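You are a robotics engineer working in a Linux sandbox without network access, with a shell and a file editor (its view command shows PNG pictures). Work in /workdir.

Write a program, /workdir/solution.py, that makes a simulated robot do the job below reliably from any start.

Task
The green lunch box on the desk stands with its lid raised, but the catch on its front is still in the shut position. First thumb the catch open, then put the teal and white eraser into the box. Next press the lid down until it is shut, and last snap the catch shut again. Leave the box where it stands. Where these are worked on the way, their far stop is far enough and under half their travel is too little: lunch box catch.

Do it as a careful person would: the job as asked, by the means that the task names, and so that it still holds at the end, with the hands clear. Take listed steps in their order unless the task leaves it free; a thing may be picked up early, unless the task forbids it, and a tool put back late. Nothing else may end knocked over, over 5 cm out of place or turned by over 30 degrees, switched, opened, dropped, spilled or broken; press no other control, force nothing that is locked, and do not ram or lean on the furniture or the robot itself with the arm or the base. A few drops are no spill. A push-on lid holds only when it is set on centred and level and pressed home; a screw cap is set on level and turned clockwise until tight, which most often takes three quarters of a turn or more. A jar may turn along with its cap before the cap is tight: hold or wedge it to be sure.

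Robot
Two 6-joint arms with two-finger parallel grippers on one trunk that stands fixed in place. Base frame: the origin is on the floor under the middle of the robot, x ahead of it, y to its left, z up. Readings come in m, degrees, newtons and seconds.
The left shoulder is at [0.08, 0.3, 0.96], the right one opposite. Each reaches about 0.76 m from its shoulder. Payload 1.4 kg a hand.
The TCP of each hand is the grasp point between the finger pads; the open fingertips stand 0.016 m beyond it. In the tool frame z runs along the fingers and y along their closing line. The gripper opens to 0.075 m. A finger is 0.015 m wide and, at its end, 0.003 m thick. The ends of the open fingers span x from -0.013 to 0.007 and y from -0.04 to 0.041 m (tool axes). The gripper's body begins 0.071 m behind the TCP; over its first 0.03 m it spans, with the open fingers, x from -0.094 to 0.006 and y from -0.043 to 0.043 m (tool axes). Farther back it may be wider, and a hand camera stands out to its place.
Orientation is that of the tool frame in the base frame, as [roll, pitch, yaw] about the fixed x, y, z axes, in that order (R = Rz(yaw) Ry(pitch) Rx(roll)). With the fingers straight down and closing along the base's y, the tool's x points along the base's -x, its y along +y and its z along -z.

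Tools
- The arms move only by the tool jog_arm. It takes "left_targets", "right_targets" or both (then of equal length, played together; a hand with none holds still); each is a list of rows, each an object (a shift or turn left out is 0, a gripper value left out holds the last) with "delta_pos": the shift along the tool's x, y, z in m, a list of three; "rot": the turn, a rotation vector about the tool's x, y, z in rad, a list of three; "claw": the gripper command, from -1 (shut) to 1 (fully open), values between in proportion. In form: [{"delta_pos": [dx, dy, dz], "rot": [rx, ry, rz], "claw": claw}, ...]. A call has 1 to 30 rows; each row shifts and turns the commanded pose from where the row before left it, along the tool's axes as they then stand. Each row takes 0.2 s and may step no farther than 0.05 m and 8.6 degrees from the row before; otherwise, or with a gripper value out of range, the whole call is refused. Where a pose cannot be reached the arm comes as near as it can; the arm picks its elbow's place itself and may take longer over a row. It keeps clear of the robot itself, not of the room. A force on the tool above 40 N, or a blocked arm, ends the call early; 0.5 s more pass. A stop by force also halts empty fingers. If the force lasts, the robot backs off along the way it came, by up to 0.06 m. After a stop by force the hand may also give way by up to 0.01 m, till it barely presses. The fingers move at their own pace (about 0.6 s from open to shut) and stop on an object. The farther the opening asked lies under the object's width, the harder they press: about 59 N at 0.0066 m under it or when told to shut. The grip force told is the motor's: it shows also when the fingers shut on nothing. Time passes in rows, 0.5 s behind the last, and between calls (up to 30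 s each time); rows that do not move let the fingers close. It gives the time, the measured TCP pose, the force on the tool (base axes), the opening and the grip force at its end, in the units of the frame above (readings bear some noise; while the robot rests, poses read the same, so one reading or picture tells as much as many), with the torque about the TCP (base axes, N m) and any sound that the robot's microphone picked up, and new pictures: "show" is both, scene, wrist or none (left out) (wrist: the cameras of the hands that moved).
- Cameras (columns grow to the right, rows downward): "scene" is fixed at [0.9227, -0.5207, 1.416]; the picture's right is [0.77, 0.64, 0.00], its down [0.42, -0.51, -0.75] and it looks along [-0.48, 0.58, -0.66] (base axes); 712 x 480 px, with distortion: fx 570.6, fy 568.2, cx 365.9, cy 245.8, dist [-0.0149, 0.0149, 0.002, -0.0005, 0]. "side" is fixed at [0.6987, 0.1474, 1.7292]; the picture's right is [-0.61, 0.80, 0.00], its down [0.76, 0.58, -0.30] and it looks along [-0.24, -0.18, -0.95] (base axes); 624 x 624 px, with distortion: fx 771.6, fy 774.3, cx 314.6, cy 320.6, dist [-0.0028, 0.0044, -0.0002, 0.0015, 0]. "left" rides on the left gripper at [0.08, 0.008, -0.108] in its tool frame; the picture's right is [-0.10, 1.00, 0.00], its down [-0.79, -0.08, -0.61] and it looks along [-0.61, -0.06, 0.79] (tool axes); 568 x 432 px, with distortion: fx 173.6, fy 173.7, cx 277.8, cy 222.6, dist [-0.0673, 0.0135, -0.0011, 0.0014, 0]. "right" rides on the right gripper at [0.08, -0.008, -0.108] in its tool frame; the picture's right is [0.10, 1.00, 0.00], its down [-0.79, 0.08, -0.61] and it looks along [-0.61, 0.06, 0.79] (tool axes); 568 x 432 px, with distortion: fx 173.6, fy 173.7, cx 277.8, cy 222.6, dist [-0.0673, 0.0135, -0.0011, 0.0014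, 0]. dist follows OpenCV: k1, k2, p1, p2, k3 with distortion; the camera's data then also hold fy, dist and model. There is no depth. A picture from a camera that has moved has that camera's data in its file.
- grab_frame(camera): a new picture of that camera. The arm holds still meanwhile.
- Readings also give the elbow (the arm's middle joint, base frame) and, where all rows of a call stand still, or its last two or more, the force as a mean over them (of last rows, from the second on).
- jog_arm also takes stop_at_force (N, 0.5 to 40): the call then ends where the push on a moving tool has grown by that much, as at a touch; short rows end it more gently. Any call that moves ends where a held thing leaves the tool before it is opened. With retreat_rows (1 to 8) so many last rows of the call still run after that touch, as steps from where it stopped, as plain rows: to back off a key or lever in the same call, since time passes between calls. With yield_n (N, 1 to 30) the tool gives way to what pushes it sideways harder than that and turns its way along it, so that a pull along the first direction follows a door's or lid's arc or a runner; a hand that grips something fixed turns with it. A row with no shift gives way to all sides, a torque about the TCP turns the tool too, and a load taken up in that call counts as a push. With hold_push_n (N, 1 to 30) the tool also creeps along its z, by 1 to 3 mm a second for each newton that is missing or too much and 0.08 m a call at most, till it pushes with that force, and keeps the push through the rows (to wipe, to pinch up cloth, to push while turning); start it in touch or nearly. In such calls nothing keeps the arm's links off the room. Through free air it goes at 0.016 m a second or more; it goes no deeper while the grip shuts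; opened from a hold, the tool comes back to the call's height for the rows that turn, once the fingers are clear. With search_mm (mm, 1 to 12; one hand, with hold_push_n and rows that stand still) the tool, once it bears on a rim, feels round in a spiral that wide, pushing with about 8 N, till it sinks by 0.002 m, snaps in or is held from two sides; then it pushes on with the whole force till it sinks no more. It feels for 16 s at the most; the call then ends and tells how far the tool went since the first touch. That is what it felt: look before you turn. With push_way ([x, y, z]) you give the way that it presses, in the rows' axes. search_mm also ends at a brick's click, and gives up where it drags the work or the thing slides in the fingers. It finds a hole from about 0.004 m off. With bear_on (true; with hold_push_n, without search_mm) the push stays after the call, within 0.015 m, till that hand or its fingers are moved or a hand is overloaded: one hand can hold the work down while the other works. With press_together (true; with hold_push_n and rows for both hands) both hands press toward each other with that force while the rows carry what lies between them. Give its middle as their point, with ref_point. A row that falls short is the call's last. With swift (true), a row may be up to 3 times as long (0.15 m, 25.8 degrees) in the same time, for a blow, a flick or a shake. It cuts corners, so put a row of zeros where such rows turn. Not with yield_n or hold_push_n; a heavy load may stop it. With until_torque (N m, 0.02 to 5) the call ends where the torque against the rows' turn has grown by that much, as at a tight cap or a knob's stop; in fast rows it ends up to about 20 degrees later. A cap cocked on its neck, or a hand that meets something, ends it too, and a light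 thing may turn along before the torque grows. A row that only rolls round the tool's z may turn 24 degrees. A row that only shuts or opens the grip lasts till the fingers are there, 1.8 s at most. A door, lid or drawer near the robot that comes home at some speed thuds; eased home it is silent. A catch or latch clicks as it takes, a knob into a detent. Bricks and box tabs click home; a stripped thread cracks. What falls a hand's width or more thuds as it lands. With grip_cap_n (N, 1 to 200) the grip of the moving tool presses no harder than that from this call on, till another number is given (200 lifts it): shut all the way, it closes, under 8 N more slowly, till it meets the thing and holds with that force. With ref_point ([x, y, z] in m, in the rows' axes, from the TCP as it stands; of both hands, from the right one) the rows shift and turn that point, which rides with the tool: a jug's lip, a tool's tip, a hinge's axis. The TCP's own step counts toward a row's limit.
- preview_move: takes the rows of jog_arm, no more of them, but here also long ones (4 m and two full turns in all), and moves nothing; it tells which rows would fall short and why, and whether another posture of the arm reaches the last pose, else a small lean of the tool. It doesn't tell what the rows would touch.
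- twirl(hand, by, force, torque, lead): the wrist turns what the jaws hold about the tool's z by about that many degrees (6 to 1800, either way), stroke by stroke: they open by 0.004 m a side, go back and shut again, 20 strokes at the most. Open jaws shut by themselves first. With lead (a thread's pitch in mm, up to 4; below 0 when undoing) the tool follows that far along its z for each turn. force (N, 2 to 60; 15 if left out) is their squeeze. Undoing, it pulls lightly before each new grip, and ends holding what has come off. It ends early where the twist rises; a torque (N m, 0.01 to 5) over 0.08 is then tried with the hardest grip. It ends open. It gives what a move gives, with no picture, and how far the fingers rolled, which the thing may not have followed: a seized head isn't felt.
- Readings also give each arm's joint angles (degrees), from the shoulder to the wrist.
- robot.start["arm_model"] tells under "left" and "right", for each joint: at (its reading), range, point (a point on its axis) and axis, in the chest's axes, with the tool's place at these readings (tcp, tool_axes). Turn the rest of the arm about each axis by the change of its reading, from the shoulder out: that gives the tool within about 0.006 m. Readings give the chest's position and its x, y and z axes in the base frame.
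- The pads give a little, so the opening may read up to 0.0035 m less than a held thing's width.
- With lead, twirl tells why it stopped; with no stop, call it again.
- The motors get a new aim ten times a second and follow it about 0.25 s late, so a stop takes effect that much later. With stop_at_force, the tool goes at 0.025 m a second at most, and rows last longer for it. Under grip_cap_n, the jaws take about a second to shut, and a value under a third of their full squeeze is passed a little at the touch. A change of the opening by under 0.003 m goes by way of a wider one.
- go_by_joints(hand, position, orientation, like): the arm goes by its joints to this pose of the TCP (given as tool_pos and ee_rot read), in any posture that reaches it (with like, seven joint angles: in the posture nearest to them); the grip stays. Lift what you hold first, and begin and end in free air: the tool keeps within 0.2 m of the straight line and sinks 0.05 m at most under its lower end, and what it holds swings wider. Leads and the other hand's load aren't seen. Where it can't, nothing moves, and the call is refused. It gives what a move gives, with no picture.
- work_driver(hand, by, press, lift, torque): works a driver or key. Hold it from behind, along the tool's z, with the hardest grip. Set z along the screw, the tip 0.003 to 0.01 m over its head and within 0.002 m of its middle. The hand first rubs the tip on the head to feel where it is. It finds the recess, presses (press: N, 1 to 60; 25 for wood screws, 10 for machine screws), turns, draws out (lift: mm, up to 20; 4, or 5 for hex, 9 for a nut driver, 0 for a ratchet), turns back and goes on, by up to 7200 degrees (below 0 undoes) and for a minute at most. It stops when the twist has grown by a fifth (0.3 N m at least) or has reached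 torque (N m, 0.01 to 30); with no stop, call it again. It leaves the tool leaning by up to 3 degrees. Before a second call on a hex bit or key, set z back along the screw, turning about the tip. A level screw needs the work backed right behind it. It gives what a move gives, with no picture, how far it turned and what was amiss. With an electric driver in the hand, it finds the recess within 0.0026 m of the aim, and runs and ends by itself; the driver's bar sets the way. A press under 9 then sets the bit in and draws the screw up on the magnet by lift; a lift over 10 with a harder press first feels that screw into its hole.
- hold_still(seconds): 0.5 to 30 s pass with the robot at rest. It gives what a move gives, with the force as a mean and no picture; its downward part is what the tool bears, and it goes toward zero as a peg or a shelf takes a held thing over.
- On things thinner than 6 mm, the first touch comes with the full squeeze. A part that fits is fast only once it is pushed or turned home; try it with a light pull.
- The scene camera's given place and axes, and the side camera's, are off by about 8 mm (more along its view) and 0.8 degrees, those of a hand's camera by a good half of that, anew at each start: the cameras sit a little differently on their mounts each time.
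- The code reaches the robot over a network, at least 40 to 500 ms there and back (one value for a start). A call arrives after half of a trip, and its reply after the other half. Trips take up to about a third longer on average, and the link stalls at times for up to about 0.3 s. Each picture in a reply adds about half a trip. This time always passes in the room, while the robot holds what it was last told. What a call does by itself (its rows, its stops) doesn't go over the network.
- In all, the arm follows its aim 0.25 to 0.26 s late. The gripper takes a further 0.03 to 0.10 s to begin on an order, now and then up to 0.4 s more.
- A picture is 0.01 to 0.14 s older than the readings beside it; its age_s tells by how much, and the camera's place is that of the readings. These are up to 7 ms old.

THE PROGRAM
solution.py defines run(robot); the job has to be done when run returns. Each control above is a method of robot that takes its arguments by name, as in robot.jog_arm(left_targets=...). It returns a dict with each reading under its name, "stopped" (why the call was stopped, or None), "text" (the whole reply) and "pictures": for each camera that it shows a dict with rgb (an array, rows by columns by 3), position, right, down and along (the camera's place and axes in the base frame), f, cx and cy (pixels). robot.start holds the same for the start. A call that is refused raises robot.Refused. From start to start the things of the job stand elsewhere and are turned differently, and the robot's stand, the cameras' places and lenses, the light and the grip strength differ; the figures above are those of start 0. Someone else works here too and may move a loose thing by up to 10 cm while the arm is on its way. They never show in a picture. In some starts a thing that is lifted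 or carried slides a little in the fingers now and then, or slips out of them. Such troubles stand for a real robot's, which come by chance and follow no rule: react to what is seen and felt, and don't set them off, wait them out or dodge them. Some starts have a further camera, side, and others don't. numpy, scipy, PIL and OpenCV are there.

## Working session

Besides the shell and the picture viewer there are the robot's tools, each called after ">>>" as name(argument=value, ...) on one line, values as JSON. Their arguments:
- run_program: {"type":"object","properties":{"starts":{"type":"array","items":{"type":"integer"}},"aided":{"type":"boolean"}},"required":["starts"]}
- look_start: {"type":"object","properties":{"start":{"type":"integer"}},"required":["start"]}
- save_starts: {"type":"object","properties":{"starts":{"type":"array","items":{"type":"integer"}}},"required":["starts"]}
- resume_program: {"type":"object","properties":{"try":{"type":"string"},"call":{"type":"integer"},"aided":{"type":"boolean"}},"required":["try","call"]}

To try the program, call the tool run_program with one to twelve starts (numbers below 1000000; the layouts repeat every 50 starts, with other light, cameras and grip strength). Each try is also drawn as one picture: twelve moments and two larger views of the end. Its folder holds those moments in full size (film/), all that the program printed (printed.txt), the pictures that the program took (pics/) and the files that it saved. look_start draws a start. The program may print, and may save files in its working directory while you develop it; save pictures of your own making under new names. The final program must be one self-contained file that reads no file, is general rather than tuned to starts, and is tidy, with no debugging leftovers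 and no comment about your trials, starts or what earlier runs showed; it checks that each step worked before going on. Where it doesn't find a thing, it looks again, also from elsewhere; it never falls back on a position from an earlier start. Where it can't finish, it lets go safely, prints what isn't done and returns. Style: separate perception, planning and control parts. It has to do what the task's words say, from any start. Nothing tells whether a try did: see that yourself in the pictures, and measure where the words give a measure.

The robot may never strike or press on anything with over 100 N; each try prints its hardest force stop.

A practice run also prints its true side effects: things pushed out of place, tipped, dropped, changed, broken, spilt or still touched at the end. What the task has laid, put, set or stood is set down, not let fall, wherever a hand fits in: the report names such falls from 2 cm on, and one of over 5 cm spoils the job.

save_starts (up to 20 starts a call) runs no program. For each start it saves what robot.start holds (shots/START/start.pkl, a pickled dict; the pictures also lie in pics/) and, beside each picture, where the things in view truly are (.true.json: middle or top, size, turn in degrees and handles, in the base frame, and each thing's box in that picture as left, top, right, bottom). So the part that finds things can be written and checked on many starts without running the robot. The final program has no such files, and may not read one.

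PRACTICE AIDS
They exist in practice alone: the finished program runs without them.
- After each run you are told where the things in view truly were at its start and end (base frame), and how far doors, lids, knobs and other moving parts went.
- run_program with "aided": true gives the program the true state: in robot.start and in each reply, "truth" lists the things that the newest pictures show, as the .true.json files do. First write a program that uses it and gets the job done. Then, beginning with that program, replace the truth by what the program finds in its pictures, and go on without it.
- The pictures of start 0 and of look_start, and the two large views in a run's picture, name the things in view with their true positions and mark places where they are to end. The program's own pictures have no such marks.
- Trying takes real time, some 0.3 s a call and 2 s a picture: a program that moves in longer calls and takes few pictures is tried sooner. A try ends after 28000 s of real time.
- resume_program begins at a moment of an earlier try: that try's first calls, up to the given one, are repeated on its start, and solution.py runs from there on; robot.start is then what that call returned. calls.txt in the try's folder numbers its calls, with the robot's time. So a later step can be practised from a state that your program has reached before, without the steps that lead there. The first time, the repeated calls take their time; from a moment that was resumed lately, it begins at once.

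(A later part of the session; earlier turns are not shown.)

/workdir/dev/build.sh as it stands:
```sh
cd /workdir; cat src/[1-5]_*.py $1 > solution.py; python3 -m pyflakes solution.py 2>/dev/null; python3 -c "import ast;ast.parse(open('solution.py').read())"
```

```bash
cd /workdir && sh dev/build.sh && cp solution.py dev/solution_v6.py && diff dev/solution_v5.py solution.py | head -60; tail -16 solution.py; awk 'length>100' solution.py | wc -l; ls runs | grep -c "start8[0-9][0-9]$"
```

```text
1685c1685,1701
<         box = world.box()
---
>         try:
>             self.thumb_catch(arm, work)
>         except Retry as trouble:
>             print(f"Leaving the catch early: {trouble}.")
>         # Straight up first: any other way out may hook the catch's lip and drag the box.
>         arm.move([arm.tool.shifted(0.02 * UP), world.box() @ work["above"]])
>         world.box_touched()
>         self.look(arm, fixed=True, catch=True)
>         self.park(arm)
>         arm.reseat()
>         self.let_up()
>         if world.catch < far_enough:
>             raise Retry(f"the catch stands at only {world.catch:.0f} degrees")
> 
>     def thumb_catch(self, arm, work):
>         """Pull at the catch ever harder and, once it gives, lay it on its stop."""
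>         box = self.world.box()
1695,1706c1711,1713
<                 break
<         else:
<             raise Retry("the catch does not give")
<         arm.move([box @ work["over"], box @ work["flat"]], Arm.GENTLE)
<         arm.press(box @ work["flat"], -1.5 * UP, Arm.GENTLE)
<         arm.move([box @ work["over"], box @ work["above"]])
<         world.box_touched()
<         self.look(arm, fixed=True, catch=True)
<         self.park(arm)
<         self.let_up()
<         if world.catch < far_enough:
<             raise Retry(f"the catch stands at only {world.catch:.0f} degrees")
---
>                 arm.move([box @ work["over"], box @ work["flat"]], Arm.GENTLE)
>                 arm.press(box @ work["flat"], -1.5 * UP, Arm.GENTLE)
>                 return
        if self.world.lid > 3.5:
            raise Retry(f"the lid still stands at {self.world.lid:.0f} degrees")


def run(robot):
    job = Job(robot)
    try:
        job.do()
    except (Retry, GiveUp, robot.Refused) as reason:
        print(f"Not done: {', '.join(name for name, _ in job.steps)} ({reason}).")
        for _ in range(3):
            with contextlib.suppress(Retry, GiveUp, robot.Refused):
                job.abandon()
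                break
    else:
        print("Done: the eraser is in the lunch box, and lid and catch are shut.")
0
0
```

>>> run_program(starts=[821,843,844,846,803,810,816,817,826,827,832,839], aided=false)

```text
start 821: the program ran to its end; ended at 288 s after 152 calls; force stops 0; side effects: none; picture: runs/060_start821/film.png
truly, at the start (base frame, m): lunch box catch middle [0.501, -0.191, 0.807], turned to 0.0 degrees (shut 0.0, open 80.0); eraser middle [0.444, 0.042, 0.766], turned -118.0 degrees; lunch box middle [0.579, -0.189, 0.781], turned -89.0 degrees; lunch box lid middle [0.653, -0.187, 0.881], turned to 75.0 degrees (shut 0.0, open 105.0); coin middle [0.7, 0.2, 0.761], turned -90.0 degrees; tumbler middle [0.73, -0.32, 0.806], turned -90.0 degrees; toy car middle [0.75, 0.34, 0.773], turned -70.0 degrees; front wheel middle [0.757, 0.32, 0.766], turned to 0.0 degrees (shut 0.0, open 360.0); coin middle [0.78, 0.2, 0.761], turned -90.0 degrees; sponge middle [0.72, -0.56, 0.778]; coin middle [0.79, 0.145, 0.761], turned -90.0 degrees
truly, at the end (base frame, m): lunch box catch middle [0.5, -0.191, 0.807], turned to 0.0 degrees (shut 0.0, open 80.0); lunch box middle [0.579, -0.19, 0.781], turned -89.0 degrees; lunch box lid middle [0.576, -0.19, 0.827], turned to -0.0 degrees (shut 0.0, open 105.0); tumbler middle [0.73, -0.32, 0.806], turned -90.0 degrees; coin middle [0.7, 0.2, 0.761], turned -90.0 degrees; toy car middle [0.75, 0.34, 0.773], turned -70.0 degrees
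truly, parts that move: lunch box catch turns from 0 (shut) to 80 (open) degrees: 0 at the start, 0 to 80 on the way, 0 at the end; lunch box lid turns from 0 (shut) to 105 (open) degrees: 75 at the start, -0 to 105 on the way, -0 at the end; front wheel turns from 0 (shut) to 360 (open) degrees: 0 at the start, 0 to 0 on the way, 0 at the end; rear wheel turns from 0 (shut) to 360 (open) degrees: 0 at the start, 0 to 0 on the way, 0 at the end; right hutch drawer slides from 0 (shut) to 150 (open) mm: 0 at the start, 0 to 0 on the way, 0 at the end; radio volume knob turns from 0 (shut) to 270 (open) degrees: 0 at the start, 0 to 0 on the way, 0 at the end; radio tuning knob turns from 0 (shut) to 270 (open) degrees: 0 at the start, 0 to 0 on the way, 0 at the end
Done: the eraser is in the lunch box, and lid and catch are shut.

start 843: the program ran to its end; ended at 333 s after 149 calls; force stops 0; side effects: none; picture: runs/060_start843/film.png
truly, at the start (base frame, m): lunch box catch middle [0.338, -0.098, 0.807], turned to 0.0 degrees (shut 0.0, open 80.0); eraser middle [0.531, 0.085, 0.766], turned 175.0 degrees; lunch box middle [0.416, -0.088, 0.781], turned -83.0 degrees; lunch box lid middle [0.489, -0.079, 0.881], turned to 75.0 degrees (shut 0.0, open 105.0); toy car middle [0.604, 0.39, 0.773], turned -70.0 degrees; front wheel middle [0.611, 0.37, 0.766], turned to 0.0 degrees (shut 0.0, open 360.0); rear wheel middle [0.597, 0.41, 0.766], turned to 0.0 degrees (shut 0.0, open 360.0); coin middle [0.65, 0.25, 0.761], turned -90.0 degrees; tumbler middle [0.68, -0.27, 0.806], turned -90.0 degrees; letter block middle [0.714, 0.35, 0.777], turned -102.0 degrees; pencil middle [0.664, 0.09, 0.764], turned -8.0 degrees; coin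 middle [0.73, 0.25, 0.761], turned -90.0 degrees; sponge middle [0.67, -0.51, 0.778]; coin middle [0.74, 0.195, 0.761], turned -90.0 degrees; water bottle middle [0.78, -0.37, 0.866], turned -90.0 degrees; notebook middle [0.679, -0.05, 0.766], turned -86.0 degrees
truly, at the end (base frame, m): lunch box catch middle [0.339, -0.098, 0.807], turned to 0.0 degrees (shut 0.0, open 80.0); lunch box middle [0.416, -0.088, 0.781], turned -82.0 degrees; lunch box lid middle [0.414, -0.088, 0.827], turned to -0.0 degrees (shut 0.0, open 105.0); toy car middle [0.604, 0.39, 0.773], turned -70.0 degrees; coin middle [0.65, 0.25, 0.761], turned -90.0 degrees; tumbler middle [0.68, -0.27, 0.806], turned -90.0 degrees; sponge middle [0.67, -0.51, 0.778]; letter block middle [0.714, 0.35, 0.777], turned -102.0 degrees; baseball cap middle [0.695, 0.537, 0.811], turned -65.0 degrees
truly, parts that move: lunch box catch turns from 0 (shut) to 80 (open) degrees: 0 at the start, 0 to 80 on the way, 0 at the end; lunch box lid turns from 0 (shut) to 105 (open) degrees: 75 at the start, -0 to 105 on the way, -0 at the end; front wheel turns from 0 (shut) to 360 (open) degrees: 0 at the start, 0 to 0 on the way, 0 at the end; rear wheel turns from 0 (shut) to 360 (open) degrees: 0 at the start, 0 to 0 on the way, 0 at the end
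Done: the eraser is in the lunch box, and lid and catch are shut.

start 844: the program ran to its end; ended at 296 s after 160 calls; force stops 0; side effects: none; picture: runs/060_start844/film.png
truly, at the start (base frame, m): lunch box catch middle [0.549, -0.219, 0.807], turned to 0.0 degrees (shut 0.0, open 80.0); eraser middle [0.526, 0.109, 0.766], turned -12.0 degrees; lunch box middle [0.627, -0.217, 0.781], turned -88.0 degrees; lunch box lid middle [0.701, -0.215, 0.881], turned to 75.0 degrees (shut 0.0, open 105.0); coin middle [0.75, 0.2, 0.761], turned -90.0 degrees; tumbler middle [0.78, -0.32, 0.806], turned -90.0 degrees; rear wheel middle [0.791, 0.36, 0.766], turned to 0.0 degrees (shut 0.0, open 360.0); toy car middle [0.798, 0.34, 0.773], turned -70.0 degrees; front wheel middle [0.805, 0.32, 0.766], turned to 0.0 degrees (shut 0.0, open 360.0)
truly, at the end (base frame, m): lunch box catch middle [0.545, -0.217, 0.807], turned to 0.0 degrees (shut 0.0, open 80.0); lunch box middle [0.623, -0.217, 0.781], turned -90.0 degrees; lunch box lid middle [0.621, -0.217, 0.827], turned to -0.0 degrees (shut 0.0, open 105.0)
truly, parts that move: lunch box catch turns from 0 (shut) to 80 (open) degrees: 0 at the start, 0 to 80 on the way, 0 at the end; lunch box lid turns from 0 (shut) to 105 (open) degrees: 75 at the start, -0 to 105 on the way, -0 at the end; rear wheel turns from 0 (shut) to 360 (open) degrees: 0 at the start, 0 to 0 on the way, 0 at the end; front wheel turns from 0 (shut) to 360 (open) degrees: 0 at the start, 0 to 0 on the way, 0 at the end; right hutch drawer slides from 0 (shut) to 150 (open) mm: 0 at the start, 0 to 0 on the way, 0 at the end; radio tuning knob turns from 0 (shut) to 270 (open) degrees: 0 at the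 start, 0 to 0 on the way, 0 at the end; radio volume knob turns from 0 (shut) to 270 (open) degrees: 0 at the start, 0 to 0 on the way, 0 at the end
Done: the eraser is in the lunch box, and lid and catch are shut.

start 846: the program ran to its end; ended at 407 s after 180 calls; force stops 0; side effects: none; picture: runs/060_start846/film.png
truly, at the start (base frame, m): lunch box catch middle [0.54, -0.284, 0.807], turned to 0.0 degrees (shut 0.0, open 80.0); eraser middle [0.691, 0.085, 0.766], turned -70.0 degrees; lunch box middle [0.618, -0.274, 0.781], turned -83.0 degrees; lunch box lid middle [0.691, -0.265, 0.881], turned to 75.0 degrees (shut 0.0, open 105.0); coin middle [0.75, 0.2, 0.761], turned -90.0 degrees; tumbler middle [0.78, -0.32, 0.806], turned -90.0 degrees; rear wheel middle [0.782, 0.36, 0.766], turned to 0.0 degrees (shut 0.0, open 360.0); toy car middle [0.789, 0.34, 0.773], turned -70.0 degrees; front wheel middle [0.796, 0.32, 0.766], turned to 0.0 degrees (shut 0.0, open 360.0)
truly, at the end (base frame, m): lunch box catch middle [0.541, -0.284, 0.807], turned to 0.0 degrees (shut 0.0, open 80.0); lunch box middle [0.618, -0.274, 0.781], turned -83.0 degrees; lunch box lid middle [0.616, -0.274, 0.827], turned to -0.0 degrees (shut 0.0, open 105.0)
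truly, parts that move: lunch box catch turns from 0 (shut) to 80 (open) degrees: 0 at the start, 0 to 80 on the way, 0 at the end; lunch box lid turns from 0 (shut) to 105 (open) degrees: 75 at the start, -0 to 105 on the way, -0 at the end; rear wheel turns from 0 (shut) to 360 (open) degrees: 0 at the start, 0 to 0 on the way, 0 at the end; front wheel turns from 0 (shut) to 360 (open) degrees: 0 at the start, 0 to 0 on the way, 0 at the end; desk fan vanes turns from 0 (shut) to 180 (open) degrees: 0 at the start, 0 to 0 on the way, 0 at the end; radio tuning knob turns from 0 (shut) to 270 (open) degrees: 0 at the start, 0 to 0 on the way, 0 at the end; right hutch drawer slides from 0 (shut) to 150 (open) mm: 0 at the start, 0 to 0 on the way, 0 at the end; radio volume knob turns from 0 (shut) to 270 (open) degrees: 0 at the start, 0 to 0 on the way, 0 at the end
Done: the eraser is in the lunch box, and lid and catch are shut.

start 803: the program ran to its end; ended at 434 s after 187 calls; force stops 0; side effects: none; picture: runs/060_start803/film.png
truly, at the start (base frame, m): lunch box catch middle [0.531, -0.1, 0.807], turned to 0.0 degrees (shut 0.0, open 80.0); eraser middle [0.655, 0.1, 0.766], turned 101.0 degrees; lunch box middle [0.609, -0.1, 0.781], turned -90.0 degrees; lunch box lid middle [0.683, -0.1, 0.881], turned to 75.0 degrees (shut 0.0, open 105.0); coin middle [0.7, 0.25, 0.761], turned -90.0 degrees; tumbler middle [0.73, -0.27, 0.806], turned -90.0 degrees; toy car middle [0.759, 0.39, 0.773], turned -70.0 degrees; rear wheel middle [0.752, 0.41, 0.766], turned to 0.0 degrees (shut 0.0, open 360.0); front wheel middle [0.766, 0.37, 0.766], turned to 0.0 degrees (shut 0.0, open 360.0); sponge middle [0.72, -0.51, 0.778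]; coin middle [0.78, 0.25, 0.761], turned -90.0 degrees; coin middle [0.79, 0.195, 0.761], turned -90.0 degrees; water bottle middle [0.83, -0.37, 0.866], turned -90.0 degrees; lid middle [0.83, -0.37, 0.97], turned -90.0 degrees
truly, at the end (base frame, m): lunch box catch middle [0.53, -0.101, 0.807], turned to 0.0 degrees (shut 0.0, open 80.0); lunch box middle [0.608, -0.101, 0.781], turned -90.0 degrees; lunch box lid middle [0.605, -0.101, 0.827], turned to -0.0 degrees (shut 0.0, open 105.0); coin middle [0.7, 0.25, 0.761], turned -90.0 degrees; tumbler middle [0.73, -0.27, 0.806], turned -90.0 degrees; sponge middle [0.72, -0.51, 0.778]; rear wheel middle [0.752, 0.41, 0.766], turned to 0.0 degrees (shut 0.0, open 360.0)
truly, parts that move: lunch box catch turns from 0 (shut) to 80 (open) degrees: 0 at the start, 0 to 80 on the way, 0 at the end; lunch box lid turns from 0 (shut) to 105 (open) degrees: 75 at the start, -0 to 105 on the way, -0 at the end; rear wheel turns from 0 (shut) to 360 (open) degrees: 0 at the start, 0 to 0 on the way, 0 at the end; front wheel turns from 0 (shut) to 360 (open) degrees: 0 at the start, 0 to 0 on the way, 0 at the end; radio volume knob turns from 0 (shut) to 270 (open) degrees: 0 at the start, 0 to 0 on the way, 0 at the end; radio tuning knob turns from 0 (shut) to 270 (open) degrees: 0 at the start, 0 to 0 on the way, 0 at the end; right hutch drawer slides from 0 (shut) to 150 (open) mm: 0 at the start, 0 to 0 on the way, 0 at the end
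Could not yet put the eraser into the box: the eraser keeps showing elsewhere.
Done: the eraser is in the lunch box, and lid and catch are shut.

start 810: the program ran to its end; ended at 313 s after 151 calls; force stops 0; side effects: none; picture: runs/060_start810/film.png
truly, at the start (base frame, m): lunch box catch middle [0.522, -0.179, 0.807], turned to 0.0 degrees (shut 0.0, open 80.0); eraser middle [0.49, -0.01, 0.766], turned -97.0 degrees; lunch box middle [0.6, -0.179, 0.781], turned -90.0 degrees; lunch box lid middle [0.674, -0.179, 0.881], turned to 75.0 degrees (shut 0.0, open 105.0); rear wheel middle [0.743, 0.331, 0.766], turned to 0.0 degrees (shut 0.0, open 360.0); toy car middle [0.75, 0.311, 0.773], turned -70.0 degrees; front wheel middle [0.757, 0.291, 0.766], turned to 0.0 degrees (shut 0.0, open 360.0); coin middle [0.75, 0.2, 0.761], turned -90.0 degrees; tumbler middle [0.78, -0.32, 0.806], turned -90.0 degrees
truly, at the end (base frame, m): lunch box catch middle [0.52, -0.182, 0.807], turned to 0.0 degrees (shut 0.0, open 80.0); lunch box middle [0.599, -0.181, 0.781], turned -90.0 degrees; lunch box lid middle [0.596, -0.181, 0.827], turned to -0.0 degrees (shut 0.0, open 105.0); rear wheel middle [0.743, 0.331, 0.766], turned to 0.0 degrees (shut 0.0, open 360.0); toy car middle [0.75, 0.311, 0.773], turned -70.0 degrees
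truly, parts that move: lunch box catch turns from 0 (shut) to 80 (open) degrees: 0 at the start, 0 to 80 on the way, 0 at the end; lunch box lid turns from 0 (shut) to 105 (open) degrees: 75 at the start, -0 to 105 on the way, -0 at the end; rear wheel turns from 0 (shut) to 360 (open) degrees: 0 at the start, 0 to 0 on the way, 0 at the end; front wheel turns from 0 (shut) to 360 (open) degrees: 0 at the start, 0 to 0 on the way, 0 at the end; right hutch drawer slides from 0 (shut) to 150 (open) mm: 0 at the start, 0 to 0 on the way, 0 at the end
Done: the eraser is in the lunch box, and lid and catch are shut.

start 816: the program ran to its end; ended at 359 s after 181 calls; force stops 0; side effects: none; picture: runs/060_start816/film.png
truly, at the start (base frame, m): lunch box catch middle [0.465, -0.104, 0.807], turned to 0.0 degrees (shut 0.0, open 80.0); eraser middle [0.668, 0.051, 0.766], turned 57.0 degrees; lunch box middle [0.542, -0.12, 0.781], turned -102.0 degrees; lunch box lid middle [0.614, -0.135, 0.881], turned to 75.0 degrees (shut 0.0, open 105.0); rear wheel middle [0.743, 0.369, 0.766], turned to 0.0 degrees (shut 0.0, open 360.0); toy car middle [0.75, 0.349, 0.773], turned -70.0 degrees; coin middle [0.75, 0.25, 0.761], turned -90.0 degrees; front wheel middle [0.757, 0.329, 0.766], turned to 0.0 degrees (shut 0.0, open 360.0); tumbler middle [0.78, -0.27, 0.806], turned -90.0 degrees; sponge middle [0.77, -0.51, 0.778]
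truly, at the end (base frame, m): lunch box catch middle [0.464, -0.104, 0.807], turned to 0.0 degrees (shut 0.0, open 80.0); lunch box middle [0.541, -0.12, 0.781], turned -102.0 degrees; lunch box lid middle [0.538, -0.12, 0.827], turned to -0.0 degrees (shut 0.0, open 105.0); rear wheel middle [0.743, 0.369, 0.766], turned to 0.0 degrees (shut 0.0, open 360.0); toy car middle [0.75, 0.349, 0.773], turned -70.0 degrees
truly, parts that move: lunch box catch turns from 0 (shut) to 80 (open) degrees: 0 at the start, 0 to 80 on the way, 0 at the end; lunch box lid turns from 0 (shut) to 105 (open) degrees: 75 at the start, -0 to 105 on the way, -0 at the end; rear wheel turns from 0 (shut) to 360 (open) degrees: 0 at the start, 0 to 0 on the way, 0 at the end; front wheel turns from 0 (shut) to 360 (open) degrees: 0 at the start, 0 to 0 on the way, 0 at the end
Could not yet put the eraser into the box: the eraser keeps showing elsewhere.
Done: the eraser is in the lunch box, and lid and catch are shut.

start 817: the program ran to its end; ended at 396 s after 181 calls; force stops 1, the hardest at 40 N; side effects: none; picture: runs/060_start817/film.png
truly, at the start (base frame, m): lunch box catch middle [0.456, -0.19, 0.807], turned to 0.0 degrees (shut 0.0, open 80.0); eraser middle [0.577, 0.029, 0.766], turned -115.0 degrees; lunch box middle [0.533, -0.203, 0.781], turned -100.0 degrees; lunch box lid middle [0.606, -0.216, 0.881], turned to 75.0 degrees (shut 0.0, open 105.0); coin middle [0.7, 0.2, 0.761], turned -90.0 degrees; tumbler middle [0.73, -0.32, 0.806], turned -90.0 degrees; rear wheel middle [0.739, 0.36, 0.766], turned to 0.0 degrees (shut 0.0, open 360.0); toy car middle [0.746, 0.34, 0.773], turned -70.0 degrees; front wheel middle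 [0.753, 0.32, 0.766], turned to 0.0 degrees (shut 0.0, open 360.0); coin middle [0.78, 0.2, 0.761], turned -90.0 degrees; sponge middle [0.72, -0.56, 0.778]; coin middle [0.79, 0.145, 0.761], turned -90.0 degrees; water bottle middle [0.83, -0.42, 0.866], turned -90.0 degrees
truly, at the end (base frame, m): lunch box catch middle [0.459, -0.189, 0.807], turned to 0.0 degrees (shut 0.0, open 80.0); lunch box middle [0.536, -0.204, 0.781], turned -101.0 degrees; lunch box lid middle [0.534, -0.203, 0.827], turned to -0.0 degrees (shut 0.0, open 105.0); tumbler middle [0.73, -0.32, 0.806], turned -90.0 degrees; coin middle [0.7, 0.2, 0.761], turned -90.0 degrees; rear wheel middle [0.739, 0.36, 0.766], turned to 0.0 degrees (shut 0.0, open 360.0)
truly, parts that move: lunch box catch turns from 0 (shut) to 80 (open) degrees: 0 at the start, 0 to 80 on the way, 0 at the end; lunch box lid turns from 0 (shut) to 105 (open) degrees: 75 at the start, -0 to 105 on the way, -0 at the end; rear wheel turns from 0 (shut) to 360 (open) degrees: 0 at the start, 0 to 0 on the way, 0 at the end; front wheel turns from 0 (shut) to 360 (open) degrees: 0 at the start, 0 to 0 on the way, 0 at the end
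Could not yet put the eraser into the box: stopped in row 9 (left hand): the force on the tool passed its limit at 40 N (the readings are from after the stop); the commanded pose is now the measured one.
Done: the eraser is in the lunch box, and lid and catch are shut.

start 826: the program ran to its end; ended at 292 s after 150 calls; force stops 0; side effects: none; picture: runs/060_start826/film.png
truly, at the start (base frame, m): lunch box catch middle [0.478, -0.211, 0.807], turned to 0.0 degrees (shut 0.0, open 80.0); eraser middle [0.609, 0.038, 0.766], turned 37.0 degrees; lunch box middle [0.556, -0.214, 0.781], turned -92.0 degrees; lunch box lid middle [0.63, -0.217, 0.881], turned to 75.0 degrees (shut 0.0, open 105.0); rear wheel middle [0.693, 0.363, 0.766], turned to 0.0 degrees (shut 0.0, open 360.0); toy car middle [0.7, 0.343, 0.773], turned -70.0 degrees; coin middle [0.7, 0.25, 0.761], turned -90.0 degrees; front wheel middle [0.707, 0.323, 0.766], turned to 0.0 degrees (shut 0.0, open 360.0); tumbler middle [0.73, -0.27, 0.806], turned -90.0 degrees; sponge middle [0.72, -0.51, 0.778]; coin middle [0.78, 0.25, 0.761], turned -90.0 degrees; coin middle [0.79, 0.195, 0.761], turned -90.0 degrees; letter block middle [0.81, 0.303, 0.777], turned -102.0 degrees; water bottle middle [0.83, -0.37, 0.866], turned -90.0 degrees; notebook middle [0.775, -0.097, 0.766], turned -86.0 degrees; lid middle [0.83, -0.37, 0.97], turned -90.0 degrees
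truly, at the end (base frame, m): lunch box catch middle [0.477, -0.211, 0.807], turned to 0.0 degrees (shut 0.0, open 80.0); lunch box middle [0.555, -0.214, 0.781], turned -93.0 degrees; lunch box lid middle [0.553, -0.214, 0.827], turned to -0.0 degrees (shut 0.0, open 105.0); rear wheel middle [0.693, 0.363, 0.766], turned to 0.0 degrees (shut 0.0, open 360.0); toy car middle [0.7, 0.343, 0.773], turned -70.0 degrees; front wheel middle [0.707, 0.323, 0.766], turned to 0.0 degrees (shut 0.0, open 360.0); coin middle [0.7, 0.25, 0.761], turned -90.0 degrees; tumbler middle [0.73, -0.27, 0.806], turned -90.0 degrees; sponge middle [0.72, -0.51, 0.778]
truly, parts that move: lunch box catch turns from 0 (shut) to 80 (open) degrees: 0 at the start, 0 to 80 on the way, 0 at the end; lunch box lid turns from 0 (shut) to 105 (open) degrees: 75 at the start, -0 to 105 on the way, -0 at the end; rear wheel turns from 0 (shut) to 360 (open) degrees: 0 at the start, 0 to 0 on the way, 0 at the end; front wheel turns from 0 (shut) to 360 (open) degrees: 0 at the start, 0 to 0 on the way, 0 at the end; desk fan vanes turns from 0 (shut) to 180 (open) degrees: 0 at the start, 0 to 0 on the way, 0 at the end
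Done: the eraser is in the lunch box, and lid and catch are shut.

start 827: the program ran to its end; ended at 345 s after 159 calls; force stops 0; side effects: none; picture: runs/060_start827/film.png
truly, at the start (base frame, m): lunch box catch middle [0.49, -0.128, 0.807], turned to 0.0 degrees (shut 0.0, open 80.0); eraser middle [0.665, 0.042, 0.766], turned -109.0 degrees; lunch box middle [0.566, -0.148, 0.781], turned -105.0 degrees; lunch box lid middle [0.637, -0.167, 0.881], turned to 75.0 degrees (shut 0.0, open 105.0); rear wheel middle [0.743, 0.386, 0.766], turned to 0.0 degrees (shut 0.0, open 360.0); toy car middle [0.75, 0.366, 0.773], turned -70.0 degrees; coin middle [0.75, 0.25, 0.761], turned -90.0 degrees; front wheel middle [0.757, 0.346, 0.766], turned to 0.0 degrees (shut 0.0, open 360.0); tumbler middle [0.78, -0.27, 0.806], turned -90.0 degrees; sponge middle [0.77, -0.51, 0.778]
truly, at the end (base frame, m): lunch box catch middle [0.49, -0.129, 0.807], turned to 0.0 degrees (shut 0.0, open 80.0); lunch box middle [0.566, -0.149, 0.781], turned -104.0 degrees; lunch box lid middle [0.563, -0.148, 0.827], turned to -0.0 degrees (shut 0.0, open 105.0); rear wheel middle [0.743, 0.386, 0.766], turned to 0.0 degrees (shut 0.0, open 360.0); toy car middle [0.75, 0.366, 0.773], turned -70.0 degrees; front wheel middle [0.757, 0.346, 0.766], turned to 0.0 degrees (shut 0.0, open 360.0)
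truly, parts that move: lunch box catch turns from 0 (shut) to 80 (open) degrees: 0 at the start, 0 to 80 on the way, 0 at the end; lunch box lid turns from 0 (shut) to 105 (open) degrees: 75 at the start, -0 to 105 on the way, -0 at the end; rear wheel turns from 0 (shut) to 360 (open) degrees: 0 at the start, 0 to 0 on the way, 0 at the end; front wheel turns from 0 (shut) to 360 (open) degrees: 0 at the start, 0 to 0 on the way, 0 at the end
Done: the eraser is in the lunch box, and lid and catch are shut.

start 832: the program ran to its end; ended at 293 s after 151 calls; force stops 0; side effects: none; picture: runs/060_start832/film.png
truly, at the start (base frame, m): lunch box catch middle [0.394, -0.055, 0.807], turned to 0.0 degrees (shut 0.0, open 80.0); eraser middle [0.451, 0.289, 0.766], turned 105.0 degrees; lunch box middle [0.471, -0.067, 0.781], turned -99.0 degrees; lunch box lid middle [0.544, -0.078, 0.881], turned to 75.0 degrees (shut 0.0, open 105.0); coin middle [0.65, 0.3, 0.761], turned -90.0 degrees; tumbler middle [0.68, -0.22, 0.806], turned -90.0 degrees; sponge middle [0.67, -0.46, 0.778]; front wheel middle [0.702, 0.42, 0.766], turned to 0.0 degrees (shut 0.0, open 360.0); toy car middle [0.695, 0.44, 0.773], turned -70.0 degrees; rear wheel middle [0.688, 0.46, 0.766], turned to 0.0 degrees (shut 0.0, open 360.0); water bottle middle [0.78, -0.32, 0.866], turned -90.0 degrees; lid middle [0.78, -0.32, 0.97], turned -90.0 degrees; pencil middle [0.755, 0.14, 0.764], turned -8.0 degrees; spray bottle middle [0.7, -0.61, 0.895], turned 90.0 degrees; pen pot middle [0.82, -0.2, 0.809], turned -90.0 degrees
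truly, at the end (base frame, m): lunch box catch middle [0.394, -0.055, 0.807], turned to 0.0 degrees (shut 0.0, open 80.0); lunch box middle [0.472, -0.067, 0.781], turned -99.0 degrees; lunch box lid middle [0.469, -0.066, 0.827], turned to -0.0 degrees (shut 0.0, open 105.0); coin middle [0.65, 0.3, 0.761], turned -90.0 degrees; sponge middle [0.67, -0.46, 0.778]; tumbler middle [0.68, -0.22, 0.806], turned -90.0 degrees; toy car middle [0.695, 0.44, 0.773], turned -70.0 degrees; spray bottle middle [0.7, -0.61, 0.895], turned 90.0 degrees; lid middle [0.78, -0.32, 0.97], turned -90.0 degrees
truly, parts that move: lunch box catch turns from 0 (shut) to 80 (open) degrees: 0 at the start, 0 to 80 on the way, 0 at the end; lunch box lid turns from 0 (shut) to 105 (open) degrees: 75 at the start, -0 to 105 on the way, -0 at the end; front wheel turns from 0 (shut) to 360 (open) degrees: 0 at the start, 0 to 0 on the way, 0 at the end; rear wheel turns from 0 (shut) to 360 (open) degrees: 0 at the start, 0 to 0 on the way, 0 at the end
Done: the eraser is in the lunch box, and lid and catch are shut.

start 839: the program ran to its end; ended at 304 s after 148 calls; force stops 0; side effects: none; picture: runs/060_start839/film.png
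truly, at the start (base frame, m): lunch box catch middle [0.553, -0.09, 0.807], turned to 0.0 degrees (shut 0.0, open 80.0); eraser middle [0.494, 0.169, 0.766], turned -163.0 degrees; lunch box middle [0.631, -0.097, 0.781], turned -95.0 degrees; lunch box lid middle [0.704, -0.104, 0.881], turned to 75.0 degrees (shut 0.0, open 105.0); coin middle [0.7, 0.25, 0.761], turned -90.0 degrees; tumbler middle [0.73, -0.27, 0.806], turned -90.0 degrees; toy car middle [0.768, 0.39, 0.773], turned -70.0 degrees; rear wheel middle [0.761, 0.41, 0.766], turned to 0.0 degrees (shut 0.0, open 360.0); sponge middle [0.72, -0.51, 0.778]; front wheel middle [0.775, 0.37, 0.766], turned to 0.0 degrees (shut 0.0, open 360.0); coin middle [0.78, 0.25, 0.761], turned -90.0 degrees; coin middle [0.79, 0.195, 0.761], turned -90.0 degrees; water bottle middle [0.83, -0.37, 0.866], turned -90.0 degrees; lid middle [0.83, -0.37, 0.97], turned -90.0 degrees
truly, at the end (base frame, m): lunch box catch middle [0.554, -0.09, 0.807], turned to 0.0 degrees (shut 0.0, open 80.0); lunch box middle [0.632, -0.098, 0.781], turned -96.0 degrees; lunch box lid middle [0.629, -0.098, 0.827], turned to -0.0 degrees (shut 0.0, open 105.0); coin middle [0.7, 0.25, 0.761], turned -90.0 degrees; tumbler middle [0.73, -0.27, 0.806], turned -90.0 degrees
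truly, parts that move: lunch box catch turns from 0 (shut) to 80 (open) degrees: 0 at the start, 0 to 80 on the way, 0 at the end; lunch box lid turns from 0 (shut) to 105 (open) degrees: 75 at the start, -0 to 105 on the way, -0 at the end; rear wheel turns from 0 (shut) to 360 (open) degrees: 0 at the start, 0 to 0 on the way, 0 at the end; front wheel turns from 0 (shut) to 360 (open) degrees: 0 at the start, 0 to 0 on the way, 0 at the end; right hutch drawer slides from 0 (shut) to 150 (open) mm: 0 at the start, 0 to 0 on the way, 0 at the end; radio volume knob turns from 0 (shut) to 270 (open) degrees: 0 at the start, 0 to 0 on the way, 0 at the end; radio tuning knob turns from 0 (shut) to 270 (open) degrees: 0 at the start, 0 to 0 on the way, 0 at the end
Done: the eraser is in the lunch box, and lid and catch are shut.
```

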